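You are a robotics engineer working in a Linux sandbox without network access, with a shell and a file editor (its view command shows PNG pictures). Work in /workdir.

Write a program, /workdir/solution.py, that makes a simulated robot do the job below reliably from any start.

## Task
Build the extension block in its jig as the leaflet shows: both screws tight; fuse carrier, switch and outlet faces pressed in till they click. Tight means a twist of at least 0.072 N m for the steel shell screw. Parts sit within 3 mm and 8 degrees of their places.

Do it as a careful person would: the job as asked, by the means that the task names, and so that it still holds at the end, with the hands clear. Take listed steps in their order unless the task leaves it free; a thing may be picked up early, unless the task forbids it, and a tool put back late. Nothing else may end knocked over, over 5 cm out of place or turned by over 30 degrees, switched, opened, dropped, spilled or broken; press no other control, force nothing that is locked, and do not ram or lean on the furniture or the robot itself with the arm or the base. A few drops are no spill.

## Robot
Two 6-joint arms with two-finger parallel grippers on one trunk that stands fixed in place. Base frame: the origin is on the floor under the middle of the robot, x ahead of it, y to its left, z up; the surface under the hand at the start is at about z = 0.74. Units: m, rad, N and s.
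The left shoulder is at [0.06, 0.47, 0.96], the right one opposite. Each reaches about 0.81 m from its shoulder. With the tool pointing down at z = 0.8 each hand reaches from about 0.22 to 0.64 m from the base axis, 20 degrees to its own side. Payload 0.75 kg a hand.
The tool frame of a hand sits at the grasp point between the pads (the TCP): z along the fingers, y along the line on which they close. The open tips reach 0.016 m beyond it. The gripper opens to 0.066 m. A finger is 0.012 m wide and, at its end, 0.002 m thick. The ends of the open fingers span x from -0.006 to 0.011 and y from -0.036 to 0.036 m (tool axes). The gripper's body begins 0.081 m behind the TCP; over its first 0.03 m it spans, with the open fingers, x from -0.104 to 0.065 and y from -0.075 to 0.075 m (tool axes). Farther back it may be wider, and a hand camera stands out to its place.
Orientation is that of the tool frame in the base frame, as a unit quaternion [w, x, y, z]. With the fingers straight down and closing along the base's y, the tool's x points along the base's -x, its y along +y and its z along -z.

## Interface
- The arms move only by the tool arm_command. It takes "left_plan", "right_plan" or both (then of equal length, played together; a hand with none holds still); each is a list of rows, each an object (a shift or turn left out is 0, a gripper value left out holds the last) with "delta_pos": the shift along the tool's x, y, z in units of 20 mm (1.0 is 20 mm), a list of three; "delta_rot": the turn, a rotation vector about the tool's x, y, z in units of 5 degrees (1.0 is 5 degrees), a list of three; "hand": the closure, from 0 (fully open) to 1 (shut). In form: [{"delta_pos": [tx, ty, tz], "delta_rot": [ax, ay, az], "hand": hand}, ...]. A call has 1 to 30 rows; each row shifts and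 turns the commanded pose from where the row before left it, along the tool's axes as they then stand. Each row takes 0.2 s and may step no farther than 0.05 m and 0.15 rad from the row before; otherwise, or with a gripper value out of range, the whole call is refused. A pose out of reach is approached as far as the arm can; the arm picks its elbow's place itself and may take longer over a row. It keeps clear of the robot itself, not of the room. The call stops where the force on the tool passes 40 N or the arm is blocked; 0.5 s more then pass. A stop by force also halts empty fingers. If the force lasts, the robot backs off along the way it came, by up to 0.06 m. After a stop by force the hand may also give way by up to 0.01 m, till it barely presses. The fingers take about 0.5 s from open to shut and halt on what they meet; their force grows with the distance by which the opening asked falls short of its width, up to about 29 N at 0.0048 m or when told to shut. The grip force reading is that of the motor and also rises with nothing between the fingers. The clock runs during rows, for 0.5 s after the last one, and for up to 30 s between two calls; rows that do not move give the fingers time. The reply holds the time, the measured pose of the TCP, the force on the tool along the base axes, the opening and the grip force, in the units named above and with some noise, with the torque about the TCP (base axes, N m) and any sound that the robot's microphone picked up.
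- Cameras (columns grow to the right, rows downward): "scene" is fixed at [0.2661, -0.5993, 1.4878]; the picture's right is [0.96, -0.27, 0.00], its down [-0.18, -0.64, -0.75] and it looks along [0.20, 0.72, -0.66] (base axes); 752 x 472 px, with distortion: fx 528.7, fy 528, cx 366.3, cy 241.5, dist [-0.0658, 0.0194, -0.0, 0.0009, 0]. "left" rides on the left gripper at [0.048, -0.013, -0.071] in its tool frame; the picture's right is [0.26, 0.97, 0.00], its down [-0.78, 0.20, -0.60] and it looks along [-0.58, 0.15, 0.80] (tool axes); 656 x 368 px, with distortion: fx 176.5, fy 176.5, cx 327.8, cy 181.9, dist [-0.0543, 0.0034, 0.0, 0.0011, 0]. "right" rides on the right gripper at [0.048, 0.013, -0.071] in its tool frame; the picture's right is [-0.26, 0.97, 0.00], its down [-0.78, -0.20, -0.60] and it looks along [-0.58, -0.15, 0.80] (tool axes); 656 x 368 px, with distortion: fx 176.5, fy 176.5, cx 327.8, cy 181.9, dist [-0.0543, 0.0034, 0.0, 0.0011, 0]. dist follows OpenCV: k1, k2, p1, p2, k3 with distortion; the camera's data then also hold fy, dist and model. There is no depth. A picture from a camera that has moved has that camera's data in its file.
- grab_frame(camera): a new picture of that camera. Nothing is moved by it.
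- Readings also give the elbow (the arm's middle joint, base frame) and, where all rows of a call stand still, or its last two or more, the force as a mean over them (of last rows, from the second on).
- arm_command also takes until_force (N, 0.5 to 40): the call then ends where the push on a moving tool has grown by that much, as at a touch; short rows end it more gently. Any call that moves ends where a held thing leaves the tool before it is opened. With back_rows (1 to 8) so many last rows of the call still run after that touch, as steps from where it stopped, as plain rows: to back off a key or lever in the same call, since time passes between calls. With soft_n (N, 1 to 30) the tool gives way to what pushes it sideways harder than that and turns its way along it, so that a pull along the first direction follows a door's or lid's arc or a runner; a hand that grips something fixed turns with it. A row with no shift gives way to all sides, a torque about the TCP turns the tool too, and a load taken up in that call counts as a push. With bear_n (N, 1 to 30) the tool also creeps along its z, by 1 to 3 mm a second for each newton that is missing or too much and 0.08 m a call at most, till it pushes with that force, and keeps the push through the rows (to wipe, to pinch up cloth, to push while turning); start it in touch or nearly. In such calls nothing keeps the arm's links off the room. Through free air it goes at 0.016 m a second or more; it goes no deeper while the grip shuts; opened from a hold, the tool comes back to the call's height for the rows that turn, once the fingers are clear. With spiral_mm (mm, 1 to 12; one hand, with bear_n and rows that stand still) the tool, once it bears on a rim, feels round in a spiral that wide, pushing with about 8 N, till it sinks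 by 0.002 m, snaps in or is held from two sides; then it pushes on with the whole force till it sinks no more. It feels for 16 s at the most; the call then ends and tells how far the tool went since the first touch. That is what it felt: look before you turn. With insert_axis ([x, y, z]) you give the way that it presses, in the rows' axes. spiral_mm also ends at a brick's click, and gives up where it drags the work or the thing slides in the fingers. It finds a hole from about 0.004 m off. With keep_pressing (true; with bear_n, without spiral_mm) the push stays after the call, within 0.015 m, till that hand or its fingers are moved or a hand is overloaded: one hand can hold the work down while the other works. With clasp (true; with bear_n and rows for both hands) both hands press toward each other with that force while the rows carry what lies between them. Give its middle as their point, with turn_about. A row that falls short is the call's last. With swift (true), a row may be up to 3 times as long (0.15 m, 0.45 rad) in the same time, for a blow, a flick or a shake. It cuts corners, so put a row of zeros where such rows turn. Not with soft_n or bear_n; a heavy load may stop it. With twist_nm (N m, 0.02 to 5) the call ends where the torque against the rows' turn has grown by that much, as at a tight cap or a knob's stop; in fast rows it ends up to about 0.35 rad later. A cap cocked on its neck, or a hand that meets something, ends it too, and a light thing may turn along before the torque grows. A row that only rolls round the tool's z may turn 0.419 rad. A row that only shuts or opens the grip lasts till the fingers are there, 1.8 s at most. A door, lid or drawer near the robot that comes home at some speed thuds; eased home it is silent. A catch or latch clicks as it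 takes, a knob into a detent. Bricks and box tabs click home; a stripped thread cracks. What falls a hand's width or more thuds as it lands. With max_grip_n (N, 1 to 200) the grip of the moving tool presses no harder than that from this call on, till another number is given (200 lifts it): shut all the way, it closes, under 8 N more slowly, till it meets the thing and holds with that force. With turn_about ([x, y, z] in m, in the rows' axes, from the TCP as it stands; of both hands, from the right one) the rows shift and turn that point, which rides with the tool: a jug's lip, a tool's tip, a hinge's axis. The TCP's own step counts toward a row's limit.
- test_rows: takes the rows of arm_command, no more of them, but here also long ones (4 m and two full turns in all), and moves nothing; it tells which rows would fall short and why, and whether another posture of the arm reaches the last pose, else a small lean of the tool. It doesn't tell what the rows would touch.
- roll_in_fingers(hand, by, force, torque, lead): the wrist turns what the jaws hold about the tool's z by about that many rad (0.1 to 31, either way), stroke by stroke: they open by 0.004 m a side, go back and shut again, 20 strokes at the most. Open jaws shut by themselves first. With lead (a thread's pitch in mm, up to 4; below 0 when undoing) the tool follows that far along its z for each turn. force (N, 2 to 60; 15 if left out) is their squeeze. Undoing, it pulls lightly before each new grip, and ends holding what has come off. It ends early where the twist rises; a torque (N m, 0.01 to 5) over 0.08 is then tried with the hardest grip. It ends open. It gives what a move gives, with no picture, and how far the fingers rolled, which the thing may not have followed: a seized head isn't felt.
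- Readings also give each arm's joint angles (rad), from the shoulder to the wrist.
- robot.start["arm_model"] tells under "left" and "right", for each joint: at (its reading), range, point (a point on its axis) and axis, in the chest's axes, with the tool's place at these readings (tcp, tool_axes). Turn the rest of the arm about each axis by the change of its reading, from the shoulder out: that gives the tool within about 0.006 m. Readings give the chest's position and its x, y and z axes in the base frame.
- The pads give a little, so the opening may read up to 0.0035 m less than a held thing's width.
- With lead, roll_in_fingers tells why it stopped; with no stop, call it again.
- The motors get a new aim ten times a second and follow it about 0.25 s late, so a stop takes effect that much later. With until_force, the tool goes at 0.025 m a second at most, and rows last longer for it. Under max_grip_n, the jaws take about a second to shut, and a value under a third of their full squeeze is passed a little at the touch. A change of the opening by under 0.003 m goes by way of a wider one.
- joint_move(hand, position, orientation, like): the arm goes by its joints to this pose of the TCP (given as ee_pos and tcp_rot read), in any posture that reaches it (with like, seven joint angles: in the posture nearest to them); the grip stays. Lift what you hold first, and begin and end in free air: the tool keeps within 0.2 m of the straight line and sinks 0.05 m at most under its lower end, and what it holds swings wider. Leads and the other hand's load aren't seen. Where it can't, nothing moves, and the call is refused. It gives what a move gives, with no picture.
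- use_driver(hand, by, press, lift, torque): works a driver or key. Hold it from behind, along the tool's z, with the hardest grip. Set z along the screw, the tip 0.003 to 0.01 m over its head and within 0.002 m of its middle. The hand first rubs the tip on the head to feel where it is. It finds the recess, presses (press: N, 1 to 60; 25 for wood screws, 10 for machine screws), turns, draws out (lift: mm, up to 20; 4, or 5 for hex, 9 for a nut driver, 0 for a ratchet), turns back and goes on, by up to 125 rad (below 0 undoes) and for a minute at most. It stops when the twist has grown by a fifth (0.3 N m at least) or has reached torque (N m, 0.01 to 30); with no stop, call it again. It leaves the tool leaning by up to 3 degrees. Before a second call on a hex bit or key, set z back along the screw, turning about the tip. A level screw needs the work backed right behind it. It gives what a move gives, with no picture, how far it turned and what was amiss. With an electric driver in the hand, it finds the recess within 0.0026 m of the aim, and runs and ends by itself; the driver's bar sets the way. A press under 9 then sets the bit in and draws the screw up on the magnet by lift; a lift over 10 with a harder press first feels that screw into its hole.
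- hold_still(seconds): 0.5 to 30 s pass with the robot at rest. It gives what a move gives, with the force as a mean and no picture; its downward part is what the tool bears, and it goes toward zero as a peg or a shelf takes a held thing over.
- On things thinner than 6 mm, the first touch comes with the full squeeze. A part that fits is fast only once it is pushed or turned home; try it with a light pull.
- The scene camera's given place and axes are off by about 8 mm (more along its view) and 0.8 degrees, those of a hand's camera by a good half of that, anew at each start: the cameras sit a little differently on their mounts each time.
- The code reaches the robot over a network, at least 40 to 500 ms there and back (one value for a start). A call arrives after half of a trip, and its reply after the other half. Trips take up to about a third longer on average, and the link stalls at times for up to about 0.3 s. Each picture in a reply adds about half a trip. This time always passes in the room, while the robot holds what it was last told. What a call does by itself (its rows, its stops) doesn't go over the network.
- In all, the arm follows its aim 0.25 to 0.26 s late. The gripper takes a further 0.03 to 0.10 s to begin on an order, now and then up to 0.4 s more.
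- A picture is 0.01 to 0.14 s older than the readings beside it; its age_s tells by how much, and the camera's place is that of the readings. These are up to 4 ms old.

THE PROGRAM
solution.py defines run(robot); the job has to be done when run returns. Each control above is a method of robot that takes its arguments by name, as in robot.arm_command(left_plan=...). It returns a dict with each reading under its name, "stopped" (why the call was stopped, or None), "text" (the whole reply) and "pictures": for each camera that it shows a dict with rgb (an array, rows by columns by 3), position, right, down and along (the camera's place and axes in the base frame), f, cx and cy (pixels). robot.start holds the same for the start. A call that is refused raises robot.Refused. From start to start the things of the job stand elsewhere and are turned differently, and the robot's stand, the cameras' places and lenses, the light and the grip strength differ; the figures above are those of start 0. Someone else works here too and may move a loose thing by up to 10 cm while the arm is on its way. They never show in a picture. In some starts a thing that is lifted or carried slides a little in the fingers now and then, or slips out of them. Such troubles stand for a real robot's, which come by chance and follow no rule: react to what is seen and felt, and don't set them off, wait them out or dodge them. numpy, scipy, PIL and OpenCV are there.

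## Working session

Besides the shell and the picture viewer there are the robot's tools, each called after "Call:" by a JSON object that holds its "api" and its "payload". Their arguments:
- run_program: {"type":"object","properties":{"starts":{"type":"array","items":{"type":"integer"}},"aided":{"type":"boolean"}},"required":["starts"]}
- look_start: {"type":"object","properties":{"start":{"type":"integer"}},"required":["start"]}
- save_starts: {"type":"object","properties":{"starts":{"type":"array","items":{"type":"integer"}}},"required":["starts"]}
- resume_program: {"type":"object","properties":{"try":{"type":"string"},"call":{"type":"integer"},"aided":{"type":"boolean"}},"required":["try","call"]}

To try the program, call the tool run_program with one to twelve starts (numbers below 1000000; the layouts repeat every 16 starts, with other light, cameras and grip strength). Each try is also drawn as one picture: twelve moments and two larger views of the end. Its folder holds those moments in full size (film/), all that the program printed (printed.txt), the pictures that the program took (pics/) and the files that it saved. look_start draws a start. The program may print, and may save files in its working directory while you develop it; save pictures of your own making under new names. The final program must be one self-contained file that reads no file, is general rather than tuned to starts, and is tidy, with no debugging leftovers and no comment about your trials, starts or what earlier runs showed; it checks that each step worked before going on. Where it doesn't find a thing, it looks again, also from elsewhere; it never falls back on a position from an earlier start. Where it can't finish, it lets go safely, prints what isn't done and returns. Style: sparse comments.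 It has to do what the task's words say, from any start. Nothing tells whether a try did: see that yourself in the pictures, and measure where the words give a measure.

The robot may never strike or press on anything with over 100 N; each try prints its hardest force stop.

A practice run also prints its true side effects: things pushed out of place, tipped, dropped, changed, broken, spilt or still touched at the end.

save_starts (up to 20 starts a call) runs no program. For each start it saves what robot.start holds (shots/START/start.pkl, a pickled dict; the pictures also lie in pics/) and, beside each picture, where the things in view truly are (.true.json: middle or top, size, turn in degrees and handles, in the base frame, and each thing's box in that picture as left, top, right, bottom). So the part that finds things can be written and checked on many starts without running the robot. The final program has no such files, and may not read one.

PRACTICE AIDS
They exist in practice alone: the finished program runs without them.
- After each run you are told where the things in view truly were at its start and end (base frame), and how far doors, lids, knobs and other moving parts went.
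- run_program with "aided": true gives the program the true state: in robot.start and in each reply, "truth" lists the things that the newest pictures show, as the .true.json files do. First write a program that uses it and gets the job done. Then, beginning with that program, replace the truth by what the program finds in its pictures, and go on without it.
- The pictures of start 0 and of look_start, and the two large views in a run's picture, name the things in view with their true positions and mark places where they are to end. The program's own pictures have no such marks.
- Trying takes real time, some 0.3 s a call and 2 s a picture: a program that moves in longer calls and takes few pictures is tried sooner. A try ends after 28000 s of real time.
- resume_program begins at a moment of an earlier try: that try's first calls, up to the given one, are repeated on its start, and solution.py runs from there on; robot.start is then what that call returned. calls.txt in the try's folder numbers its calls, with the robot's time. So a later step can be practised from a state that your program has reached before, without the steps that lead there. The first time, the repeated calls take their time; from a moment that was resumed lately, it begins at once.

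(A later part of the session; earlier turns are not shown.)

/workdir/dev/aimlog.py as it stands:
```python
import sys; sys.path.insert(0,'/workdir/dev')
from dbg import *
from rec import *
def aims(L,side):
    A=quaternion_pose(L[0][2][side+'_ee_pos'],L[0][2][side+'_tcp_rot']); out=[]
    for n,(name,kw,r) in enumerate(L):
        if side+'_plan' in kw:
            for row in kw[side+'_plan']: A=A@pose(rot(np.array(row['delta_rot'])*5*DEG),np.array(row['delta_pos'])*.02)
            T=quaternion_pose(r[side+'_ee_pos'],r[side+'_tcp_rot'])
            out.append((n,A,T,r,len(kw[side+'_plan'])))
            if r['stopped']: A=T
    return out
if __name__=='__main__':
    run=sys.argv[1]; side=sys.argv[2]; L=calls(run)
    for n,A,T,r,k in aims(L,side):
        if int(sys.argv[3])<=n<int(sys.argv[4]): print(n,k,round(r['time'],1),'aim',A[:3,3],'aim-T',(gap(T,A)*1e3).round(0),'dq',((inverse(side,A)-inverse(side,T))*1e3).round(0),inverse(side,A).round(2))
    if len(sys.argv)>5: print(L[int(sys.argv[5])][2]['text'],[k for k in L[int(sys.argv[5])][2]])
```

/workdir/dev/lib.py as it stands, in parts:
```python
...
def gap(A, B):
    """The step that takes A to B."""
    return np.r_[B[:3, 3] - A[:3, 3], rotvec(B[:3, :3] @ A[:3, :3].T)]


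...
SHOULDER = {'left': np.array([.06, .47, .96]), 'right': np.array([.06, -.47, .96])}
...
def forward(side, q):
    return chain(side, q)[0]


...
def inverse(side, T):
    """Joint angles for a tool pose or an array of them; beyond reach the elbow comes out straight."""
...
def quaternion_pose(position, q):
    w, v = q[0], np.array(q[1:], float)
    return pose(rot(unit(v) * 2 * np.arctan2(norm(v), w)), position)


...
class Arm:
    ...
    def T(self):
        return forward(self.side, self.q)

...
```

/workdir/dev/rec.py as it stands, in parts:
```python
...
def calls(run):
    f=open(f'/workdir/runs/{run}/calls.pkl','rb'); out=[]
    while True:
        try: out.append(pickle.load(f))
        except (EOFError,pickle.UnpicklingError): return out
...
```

View /workdir/v/a.png

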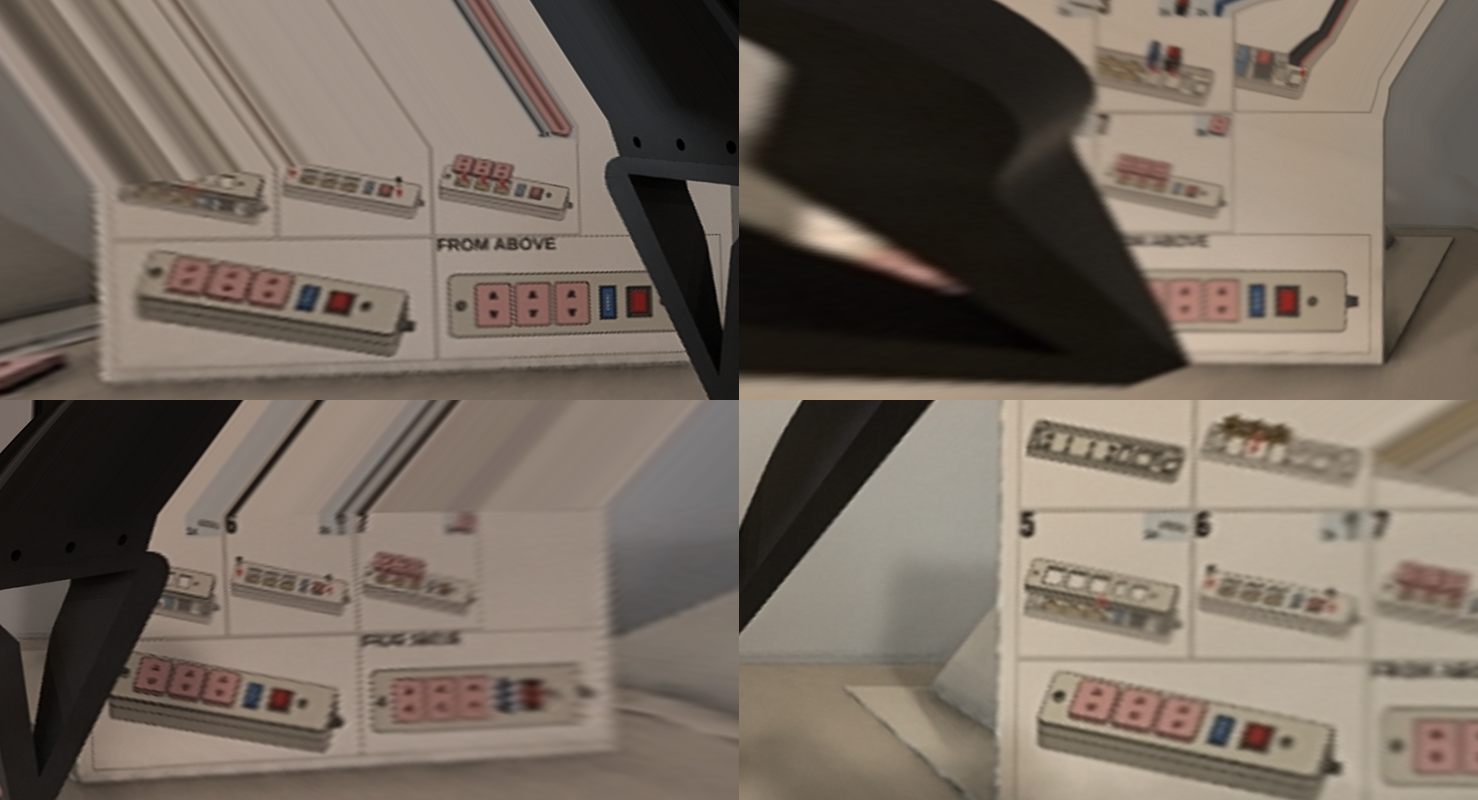

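```bash
cd /workdir/runs; grep -h "TRIAL" 010_start*/log.txt | cut -c1-190 | grep -v strip | head -60; grep -h "TRIAL" 010_start*/log.txt | grep strip | awk '{print $7, ($0 ~ / OK /)}' | sort | uniq -c; grep -n "CHECKPOINT\|board" 011_start5/log.txt | head; ls 011_start5/state
```

```text
[279 593s c58] TRIAL switch peck [0. 0.] OK pre [-0.7 -3.   3.4 -7.9  6.4 -8.3] end [-0.3 -1.4  0.3 -3.7  1.3  1.3] 5s
[287 605s c58] TRIAL switch corner [ 0.5 -0.4] OK pre [-1.2  1.  -1.4 -0.8  0.7  2.2] end [ 0.7 -0.3  2.   5.5 -0.1 -3.4] 10s
[292 612s c58] TRIAL switch scrub [-0.  1.] OK pre [-1.6 -0.   6.1 -0.2  4.2  4.2] end [ 1.3  1.4  3.5  4.  -4.7 -2.4] 5s
[297 619s c58] TRIAL switch peck [0. 0.] no pre [-0.6 -0.3  9.5 -0.3  0.3 -3.9] end [ 1.7  2.4  4.3  9.4 -9.4 -0.6] 5s
[304 631s c58] TRIAL switch corner [0. 0.] OK pre [ 1.   0.9  1.4  2.4 -5.4 -0.1] end [ 0.7  0.1  1.4  2.  -2.3 -0.5] 10s
[333 688s c61] TRIAL fuse carrier peck [0. 0.] OK pre [ 0.9  0.9  5.   1.8  4.  -4.1] end [ 1.   0.7  3.3  1.3  1.1 -1.4] 5s
[341 702s c61] TRIAL fuse carrier corner [0.9 0.4] OK pre [-2.5  1.5  2.8  6.3 -0.6  3.8] end [ 2.2 -0.8  3.4 -3.  -2.1 -0.4] 11s
[346 709s c61] TRIAL fuse carrier scrub [ 0.1 -0.4] no pre [ 1.3  1.7  7.6 -1.7 -3.6 -0.2] end [ 3.4 -2.9  4.4 -9.2 -4.7  1.4] 5s
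[351 715s c61] TRIAL fuse carrier peck [0. 0.] OK pre [ 1.5  0.6 10.1 -3.8 -3.2  4.7] end [ 0.3  1.1  1.8 -2.   0.  -2.4] 5s
[378 760s c63] TRIAL cord sleeve peck [0. 0.] no pre [-1.   0.   7.1  1.3 -4.  -0.7] end [ 0.   0.7  6.8  1.4 -6.  -5.2] 6s
[386 772s c63] TRIAL cord sleeve corner [-0.7  0.9] no pre [ 0.4  0.1  1.7  0.5 -2.5 -4.4] end [ 1.3  0.7  5.8 -1.  -7.2 -3.6] 10s
[393 783s c63] TRIAL cord sleeve corner [ 0.  -0.8] no pre [-0.4  1.4 -1.8  1.3 -0.1 -2.1] end [ 0.1 -1.2  1.8 -2.1  0.2 -6.7] 9s
[406 815s c64] TRIAL cord sleeve scrub [0.2 0.6] no pre [-1.  -0.7  4.9 -0.4  1.7  0.2] end [ 0.8  1.7  3.1 -2.3 -7.7 -2.4] 31s
[418 847s c64] TRIAL cord sleeve scrub [0.2 0.8] no pre [-1.3 -1.8  4.5 -2.4  8.2 -3.3] end [ 1.4  1.6  3.4  2.2 -9.3 -2.3] 30s
[422 869s c64] TRIAL cord sleeve spiral [-0.9  0.1] no pre [ 0.2 -1.3  5.9  1.8  0.2 -2.1] end [  3.9   0.2   2.4  20.7 -11.7 -14.2] 20s
[433 883s c65] TRIAL cord sleeve peck [0. 0.] no pre [ 0.6 -3.6  5.1 -7.5  4.1 -7.6] end [ 1.9 -3.4  4.8 -4.2 -1.8 -8.3] 6s
[440 894s c65] TRIAL cord sleeve corner [0. 0.] no pre [-1.5 -0.2 -2.1  3.3 -2.   0.1] end [  2.1  -0.8   5.6   1.   -3.5 -11.3] 9s
[452 926s c65] TRIAL cord sleeve scrub [0. 0.] no pre [-0.5 -1.3  6.1 -2.4  1.  -4.7] end [  3.7   1.5   4.9  -1.  -13.    4.2] 30s
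[457 935s c65] TRIAL cord sleeve peck [0. 0.] no pre [  2.4   4.7  14.1   3.9 -21.8  16.5] end [  3.2   4.2  13.6  10.8 -10.3  -0.4] 8s
[464 947s c65] TRIAL cord sleeve corner [0. 0.] no pre [ 0.  -1.7  5.7 -6.3 -5.1 -3.7] end [ 4.  -0.9  7.1 -2.4 -7.9  2.6] 11s
[476 979s c66] TRIAL cord sleeve scrub [0. 0.] no pre [ 1.4 -1.9  7.3 -5.  -0.6 -4.2] end [  5.2  -3.1   6.2  -0.6 -10.4  -7.4] 31s
[481 986s c66] TRIAL cord sleeve peck [0. 0.] no pre [ 0.4 -4.1  2.1 -3.1  6.1 -7.6] end [ 1.8 -3.2  1.9  1.7 -5.5 -7.7] 5s
[488 997s c66] TRIAL cord sleeve corner [0. 0.] no pre [-3.  -0.9  0.1 -0.4  1.6 -1.2] end [  3.1  -2.8   3.9  -0.2  -8.7 -10. ] 10s
[500 1029s c66] TRIAL cord sleeve scrub [0. 0.] no pre [ 1.1 -0.7  6.6  0.4  3.6 -7.9] end [  3.3  -2.8   4.   -1.1 -10.2  -2.7] 31s
[291 576s c63] TRIAL switch peck [0. 0.] OK pre [ 0.6  2.7  7.5  6.4 -2.8 -5.9] end [-0.7  0.2  3.1  1.3  4.4  2.6] 5s
[299 586s c64] TRIAL switch corner [ 0.5 -0.4] OK pre [-1.1  0.3 -1.8 -2.   2.5  4.3] end [-0.2 -1.   2.5 -2.5 -0.3  2. ] 8s
[305 595s c64] TRIAL switch scrub [-0.  1.] no pre [ 0.7 -0.1  6.6 -1.4 -1.9  0.3] end [-2.3  0.6  4.8 -3.9  5.5 -4.8] 8s
[310 601s c64] TRIAL switch peck [0. 0.] OK pre [  1.    1.    6.3  11.2 -10.   -0.5] end [-0.6  0.2  2.7 -5.5  7.1  2.3] 4s
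[338 648s c66] TRIAL fuse carrier peck [0. 0.] OK pre [ 1.  -1.6  9.5 -5.6  0.7 -5.6] end [ 2.2 -0.1  3.5 -2.5 -6.5  2.3] 4s
[346 659s c67] TRIAL fuse carrier corner [0.9 0.4] OK pre [-2.2  1.2  0.1  4.5  0.4  6. ] end [  3.   -2.2   3.4 -11.5  -4.   -2.1] 9s
[351 665s c67] TRIAL fuse carrier scrub [ 0.1 -0.4] OK pre [0.7 1.7 7.9 0.2 3.1 6.4] end [ 2.3 -0.6  3.4 -2.9 -9.8 -2.2] 5s
[356 671s c67] TRIAL fuse carrier peck [0. 0.] OK pre [ 1.4  0.6  9.   2.  -4.1 -1.1] end [-0.3 -1.3  3.  -6.9  1.7  2.4] 4s
[382 705s c68] TRIAL cord sleeve peck [0. 0.] no pre [-0.3  0.5  7.5  2.9 -2.1 -2. ] end [-1.6  0.9  7.1  6.2  6.4  1.9] 5s
[390 715s c69] TRIAL cord sleeve corner [-0.7  0.9] no pre [ 0.3  0.3  0.1  1.1 -4.  -0.8] end [-4.7  2.4  7.4  1.8 13.   4.6] 9s
[397 725s c69] TRIAL cord sleeve corner [ 0.  -0.8] no pre [ 0.5 -0.5  0.9 -6.1 -2.7  1.7] end [ 0.2  0.6  2.8 -4.5  7.5 -0. ] 9s
[410 755s c69] TRIAL cord sleeve scrub [0.2 0.6] no pre [-0.8 -0.3  7.3 -2.2  4.7 -1. ] end [0.8 2.2 4.8 7.  4.7 3.6] 29s
[415 760s c69] TRIAL cord sleeve scrub [0.2 0.8] OK pre [-0.4 -0.5  5.8 -1.4 -0.9  4.6] end [-1.2  0.7  0.4  1.1  7.8  3.1] 4s
[419 781s c69] TRIAL cord sleeve spiral [-0.9  0.1] OK pre [-0.4  1.1  4.9  5.2  3.4  0.9] end [-0.7  0.8  0.4 23.2 34.7  9. ] 20s
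[429 794s c70] TRIAL cord sleeve peck [0. 0.] no pre [  5.2  -0.6   4.2 -14.5 -15.  -10.4] end [  4.9  -0.4   3.8 -11.5  -6.5  -9. ] 7s
[436 804s c70] TRIAL cord sleeve corner [0. 0.] no pre [ -2.1  -3.   -2.4 -11.9   7.4  -3.3] end [ 2.7 -0.1  3.7 -6.5 -2.5  0.6] 9s
[448 834s c70] TRIAL cord sleeve scrub [0. 0.] no pre [ 2.8 -0.3  4.1 -1.1 -8.  -2.6] end [ 0.8  1.8  3.7 -2.   1.7  3. ] 28s
[453 839s c70] TRIAL cord sleeve peck [0. 0.] no pre [-2.4 -0.8  6.9  0.6  4.7  3.3] end [-2.5 -0.5  6.7  4.7  6.   1.8] 4s
[460 849s c71] TRIAL cord sleeve corner [0. 0.] no pre [ 1.4  0.8  3.1  2.7 -4.5  2.8] end [-1.9  5.7 10.9 19.  17.   2.3] 9s
[472 880s c71] TRIAL cord sleeve scrub [0. 0.] no pre [ 0.   2.8 10.9  7.2  5.8 -4.2] end [-2.2  5.1 10.6 13.2 17.  -0.3] 30s
[477 886s c71] TRIAL cord sleeve peck [0. 0.] no pre [ 0.9  2.7  9.   1.7  7.6 -6.4] end [ 0.3  3.1  8.8  7.7  7.6 -4.2] 5s
[484 896s c71] TRIAL cord sleeve corner [0. 0.] no pre [ 0.   0.2  0.9 -0.2 -3.8 -3.1] end [-0.   3.9  8.8  5.3 13.1 -1.2] 8s
[496 926s c71] TRIAL cord sleeve scrub [0. 0.] no pre [ 1.2  2.7  9.   0.3  6.2 -6.3] end [-0.1  4.   8.5 12.3  3.4 -2. ] 29s
[275 605s c56] TRIAL switch peck [0. 0.] OK pre [ 0.7 -0.9 10.  -4.4 -0.5 -2.4] end [ 0.1 -1.4  0.9 -2.2 -1.8  3.2] 6s
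[283 618s c57] TRIAL switch corner [ 0.5 -0.4] OK pre [ 0.5 -1.3  0.8 -1.8 -3.6 -1.9] end [-2.5  1.1  2.4  8.9  9.3 -1.8] 10s
[288 626s c57] TRIAL switch scrub [-0.  1.] OK pre [ 0.9 -1.3  9.1 -8.3 -5.1 -1.3] end [-0.3  1.   0.8 -0.3 -0.9  3. ] 6s
[293 633s c57] TRIAL switch peck [0. 0.] OK pre [-1.5 -1.2  7.5  4.1  5.2  4.6] end [-1.9  1.4  4.1  6.3  6.6 -4.5] 5s
[319 679s c59] TRIAL fuse carrier peck [0. 0.] OK pre [ 1.   0.3  9.   2.4  6.7 -0.4] end [ 1.8 -0.6  2.7 -0.4 -4.7  0.9] 6s
[327 693s c59] TRIAL fuse carrier corner [0.9 0.4] OK pre [-1.8 -0.4  0.5  3.8  0.5  0.6] end [ 0.8  0.3 -0.1  1.6  2.  -0.5] 10s
[332 700s c59] TRIAL fuse carrier scrub [ 0.1 -0.4] OK pre [ 0.5  0.5  7.6  1.4 -3.6  2.2] end [-1.1 -1.8  0.4 -0.9 -0.8 -3.5] 5s
[337 707s c59] TRIAL fuse carrier peck [0. 0.] OK pre [ 1.2  0.5 10.7  1.8 -2.   3.8] end [-1.  -0.1 -0.2 -2.2  4.9  0.9] 6s
[364 755s c61] TRIAL cord sleeve peck [0. 0.] no pre [ 0.1  1.   8.2  0.2  2.7 -4.9] end [-0.5 -0.1  1.9  4.3  4.2  1.1] 6s
[372 767s c61] TRIAL cord sleeve corner [-0.7  0.9] no pre [ 0.1 -1.8 -0.3 -2.3 -3.7 -1.8] end [-5.5 -0.2  5.4  2.   9.6  5.7] 10s
[379 778s c61] TRIAL cord sleeve corner [ 0.  -0.8] no pre [ 1.4 -0.2  2.2  0.5 -6.5 -1.6] end [ 0.1 -0.8  1.8 -4.   3.9 -0.9] 10s
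[387 793s c61] TRIAL cord sleeve scrub [0.2 0.6] OK pre [ 0.3  1.5  6.4  4.5 -0.1 -3.8] end [-1.7 -0.3  0.4 -1.4  2.7  7.5] 13s
[396 814s c62] TRIAL cord sleeve scrub [0.2 0.8] OK pre [-0.1 -0.   8.2 -8.2  1.2 -4.2] end [-1.6  0.6  0.2  5.8  1.4  4.9] 20s
      9 corner 0
      8 corner 1
      2 peck 0
     14 peck 1
      1 scrub 0
     15 scrub 1
      1 spiral 0
      7 spiral 1
124:[254 762s c148] CHECKPOINT stock
208:[430 1152s c167] board [0.418 0.045 0.752] [0.415 0.048 0.752]
209:[430 1152s c167] CHECKPOINT upper shell 0
227:[463 1211s c170] CHECKPOINT screw 0
304:[678 1654s c206] CHECKPOINT screw 1
356:[803 1965s c219] CHECKPOINT outlet face 0
409:[959 2278s c227] CHECKPOINT outlet face 1
443:[1010 2423s c237] CHECKPOINT return
1010.pkl
254.pkl
430.pkl
463.pkl
678.pkl
803.pkl
959.pkl
```

```bash
cd /workdir/dev; cat > /tmp/jr.py <<'E'
import sys; sys.path.insert(0,'/workdir/dev')
from aimlog import *
np.set_printoptions(precision=4,suppress=True,linewidth=200)
L=calls('011_start5')
print({k:v for k,v in L[2][2].items() if k not in('text','truth')}); print([k for k in L[430][2]],L[430][0]); print({k:v for k,v in L[430][2]['pictures']['right'].items() if k!='rgb'})
for side in SHOULDER:
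    R=[(inverse(side,T),np.array(r[side+'_joint angles'])) for n,A,T,r,k in aims(L,side)]
    q=np.array([a for a,b in R]); j=np.array([b for a,b in R])[:,[0,1,3,4,5,6]]
    s=np.sign([np.corrcoef(q[:,k],j[:,k])[0,1] for k in range(6)]); d=q-j*s
    print(side,s,d.mean(0),d.std(0)*1e3)
    e=np.array([gap(forward(side,a),forward(side,b*s)) for a,b in zip(q,j)]); print(e.mean(0)*1e3,e.std(0)*1e3)
    for k in range(6): print('  ',k,[round(abs(np.exp(2j*np.pi*j[:,k]/st).mean()),2) for st in (2*np.pi/4096,)],end='')
    print()
E
python3 /tmp/jr.py
```

```text
{'stopped': None, 'time': 9.9, 'left_ee_pos': [0.4397, 0.1297, 1.0511], 'left_tcp_rot': [0.0, 0.976, 0.002, 0.216], 'left_ft_force': [-7.2, 8.8, -3.3], 'left_torque': [-0.03, 0.13, 0.16], 'left_gripper_width': 0.0663, 'left_grip_force': 0.1, 'left_joint angles': [0.857, 0.319, 0.0, 1.23, -0.339, 1.311, -2.241], 'left_elbow': [0.1574, 0.357, 1.2282], 'right_ee_pos': [0.2679, -0.4717, 1.0866], 'right_tcp_rot': [0.001, 0.001, 1.0, 0.01], 'right_ft_force': [3.2, 1.1, 3.3], 'right_torque': [0.0, 0.12, -0.1], 'right_gripper_width': 0.0662, 'right_grip_force': 0.1, 'right_joint angles': [-0.026, -0.496, 0.0, 1.953, 0.019, 1.684, -0.024], 'right_elbow': [-0.031, -0.4688, 1.2488], "left joints allow a turn about the tool's z of": [0.698, -5.236], 'chest position': [-0.0001, 0.0001, 0.9601], 'chest axes': [[1.0, 0.0, 0.0], [0.0, 1.0, 0.0], [0.0, 0.0, 1.0]], 'pictures': {}}
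['stopped', 'text', 'taken', 'truth', 'pictures'] grab_frame
{'position': array([ 0.3926, -0.0693,  0.9725]), 'right': array([-0.2632, -0.9647, -0.0143]), 'down': array([-0.7506,  0.1955,  0.6312]), 'along': array([-0.6061,  0.1768, -0.7755]), 'f': 176.5, 'cx': 327.8, 'cy': 181.9, 'fy': 176.5, 'dist': array([-0.0543,  0.0034,  0.    ,  0.0011,  0.    ]), 'model': 'radial', 'age_s': 0.018}
left [-1.  1.  1. -1.  1. -1.] [-0.0001 -0.0016  0.0019  0.0005 -0.0003 -0.0011] [0.746  0.929  1.4667 1.3412 1.6249 1.4666]
[ 0.219  -0.2257 -0.2851 -0.2246  0.1954 -0.6552] [0.3193 0.3097 0.3688 1.2526 1.2009 1.2062]
   0 [np.float64(0.08)]   1 [np.float64(0.01)]   2 [np.float64(0.06)]   3 [np.float64(0.07)]   4 [np.float64(0.04)]   5 [np.float64(0.04)]
right [1. 1. 1. 1. 1. 1.] [ 0.0001 -0.0015  0.0017 -0.0002 -0.0001  0.0009] [0.7621 1.0127 1.6095 1.1917 1.6232 1.3396]
[ 0.2249  0.1889 -0.2231  0.2522  0.0465  0.6791] [0.2994 0.3307 0.3806 1.2453 1.3099 1.0457]
   0 [np.float64(0.04)]   1 [np.float64(0.08)]   2 [np.float64(0.01)]   3 [np.float64(0.11)]   4 [np.float64(0.04)]   5 [np.float64(0.04)]
```

```bash
cd /workdir/dev; cat > /tmp/jr2.py <<'E'
import sys; sys.path.insert(0,'/workdir/dev')
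from aimlog import *
np.set_printoptions(precision=1,suppress=True,linewidth=200)
L=calls('011_start5')
J=lambda r,s:np.array(r[s+'_joint angles'])[[0,1,3,4,5,6]]*1e3
for side in SHOULDER:
    last=None;shown=0
    for n,(name,kw,r) in enumerate(L):
        if name!='arm_command': continue
        if side+'_plan' in kw: last=(n,r); k=0
        elif last and k<5 and shown<45:
            k+=1; shown+=1; T=lambda r:quaternion_pose(r[side+'_ee_pos'],r[side+'_tcp_rot'])
            print(side,last[0],n,round(r['time']-last[1]['time'],1),J(r,side)-J(last[1],side),gap(T(last[1]),T(r))*1e3)
E
python3 /tmp/jr2.py | awk 'NR<=28 || (NR>45 && NR<66)'
```

```text
left 18 19 6.0 [-2.  0.  2.  2.  0. -1.] [-0.5  0.  -0.5 -2.   0.  -0. ]
left 18 21 12.5 [-2. -2.  3.  2.  0. -1.] [-1.1  0.2 -1.2 -2.   0.  -0. ]
left 18 23 16.1 [-2. -2.  5.  2.  0. -1.] [-1.2  0.2 -1.2 -2.   0.  -0. ]
left 18 25 22.7 [-2. -2.  5.  2. -1. -1.] [-1.1  0.3 -1.4 -2.   0.  -0. ]
left 18 27 26.7 [-2. -2.  5.  2. -1. -1.] [-1.2  0.3 -1.4 -2.   0.  -0. ]
left 49 50 6.7 [-2. -5.  3. -1.  0. -2.] [-1.3  0.4  0.3 -2.  -4.   0. ]
left 49 52 10.6 [-2. -7.  3. -1.  0. -2.] [-1.5  0.5  0.1 -2.  -4.   0. ]
left 49 54 14.3 [-2. -7.  5. -1.  0. -2.] [-1.7  0.6  0.  -2.  -4.   0. ]
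left 49 56 24.2 [-2. -7.  5. -1.  0. -2.] [-2.1  0.9 -0.1 -0.  -2.   0. ]
left 49 57 27.2 [-2. -9.  5. -1.  0. -3.] [-2.1  0.9 -0.1 -0.  -2.   0. ]
left 70 71 6.7 [-1. -1.  2.  0.  0. -4.] [-0.6  0.8 -0.6  0.1  2.  -2. ]
left 70 73 9.7 [-1. -1.  3.  0.  0. -4.] [-0.8  0.9 -0.7  0.1  2.  -2. ]
left 70 75 17.3 [-3. -1.  5.  0.  0. -6.] [-1.1  1.1 -0.9  0.1  2.  -2. ]
left 70 76 18.4 [-3. -1.  5.  0.  0. -6.] [-1.3  1.  -0.9  0.1  2.  -2. ]
left 70 78 26.6 [-3. -3.  5.  0.  0. -6.] [-1.5  1.2 -0.9  0.1  2.  -2. ]
left 100 101 4.1 [ 0. -2.  2.  0.  2.  0.] [-0.4  0.  -0.3  0.   2.1  2. ]
left 100 103 10.6 [-1. -2.  2.  0.  2.  2.] [-0.6  0.3 -0.8  0.   2.1  2. ]
left 100 105 15.8 [-1. -2.  4.  1.  3.  2.] [-1.6  0.1 -0.9 -1.9  6.1  1.9]
left 100 107 20.9 [-1. -4.  4.  1.  3.  2.] [-1.6  0.2 -0.8 -2.   6.1  3.9]
left 100 109 24.5 [-3. -4.  4.  1.  3.  2.] [-1.6  0.2 -0.8 -2.   6.1  3.9]
left 130 131 7.2 [-2. -2.  2.  0.  0. -2.] [-0.4  0.1 -0.5  0.   2.  -0. ]
left 130 132 9.2 [-2. -2.  3.  0.  0. -2.] [-0.4  0.1 -0.6  0.   2.  -0. ]
left 130 134 13.7 [-2. -2.  3.  0.  0. -2.] [-0.6  0.2 -0.7 -0.   2.   2. ]
left 130 136 21.4 [-4. -4.  5.  1.  0. -2.] [-0.8  0.3 -0.8 -2.   2.1  1.9]
left 130 137 22.4 [-4. -4.  5.  1.  0. -2.] [-0.8  0.3 -0.8 -2.   2.1  1.9]
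left 180 181 3.2 [-2.  0. -2. -2.  2. -2.] [ 0.1  0.1  0.6  2.  -2.   0.1]
left 180 183 9.3 [-2.  0. -3. -2.  2. -2.] [ 0.2  0.2  1.6  1.9 -6.   0.2]
left 180 185 15.8 [-2.  0. -5. -2.  2. -2.] [ 0.5  0.6  2.2  1.9 -8.   0.2]
right 1 2 6.0 [ 0.  0.  3.  0.  0. -1.] [-0.5 -0.1 -0.7  2.   2.   0. ]
right 1 4 10.7 [-2. -1.  5.  0.  0. -1.] [-0.7 -0.2 -1.   2.   2.   0. ]
right 1 6 14.2 [-2. -1.  5.  0. -2. -1.] [-0.8 -0.2 -1.1  2.   2.   0. ]
right 1 8 17.8 [-2. -1.  5.  0. -2. -1.] [-1.  -0.3 -1.2  2.   2.   0. ]
right 1 10 21.1 [-2. -1.  7.  0. -2. -1.] [-1.  -0.5 -1.2  2.   2.   0. ]
right 35 36 4.2 [ 0. -2. -1. -2.  0.  0.] [ 0.1 -0.1  0.8 -2.  -4.  -0.1]
right 35 38 11.8 [-2. -2. -5. -2.  0. -2.] [ 0.4 -0.4  1.9 -2.  -8.  -0.2]
right 35 39 13.0 [-2. -2. -5. -2.  0. -2.] [ 0.4 -0.5  2.  -2.  -8.  -0.2]
right 35 41 17.4 [-2. -4. -7. -2.  0. -2.] [  0.5  -0.5   2.4  -2.  -10.   -0.3]
right 35 43 22.2 [-2. -4. -7. -2.  0. -2.] [  0.6  -0.5   2.8  -2.  -10.   -0.3]
right 57 58 3.7 [ 0.  0.  1.  0. -2.  0.] [-0.3  0.  -0.5  0.   2.   0.1]
right 57 60 7.1 [ 0. -2.  1.  0. -2.  0.] [-0.4 -0.1 -0.7  0.   2.   0.1]
right 57 62 12.8 [ 0. -2.  3.  0. -2.  0.] [-0.6 -0.1 -1.   0.   2.   0.1]
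right 57 64 18.9 [ 0. -3.  5.  0. -2.  0.] [-0.8 -0.2 -1.1  0.   2.1 -1.9]
right 57 66 21.3 [-1. -3.  5.  0. -2.  0.] [-0.9 -0.2 -1.1  0.   2.1 -1.9]
right 78 79 3.8 [0. 0. 2. 0. 0. 0.] [-0.3 -0.1 -0.3  0.   0.   0. ]
right 78 81 8.0 [ 0. -3.  4.  0. -2.  0.] [-0.3  0.  -0.3  0.  -4.  -0.1]
right 78 83 15.0 [ 0. -5.  7.  1. -3.  0.] [-0.7  0.  -0.6  0.  -4.  -0.1]
right 78 85 21.1 [-2. -5.  7.  1. -3.  0.] [-0.9  0.  -0.8  2.  -4.  -0.1]
right 78 87 24.1 [-2. -5.  9.  1. -3.  0.] [-1.   0.  -0.9  2.  -4.  -0.1]
```

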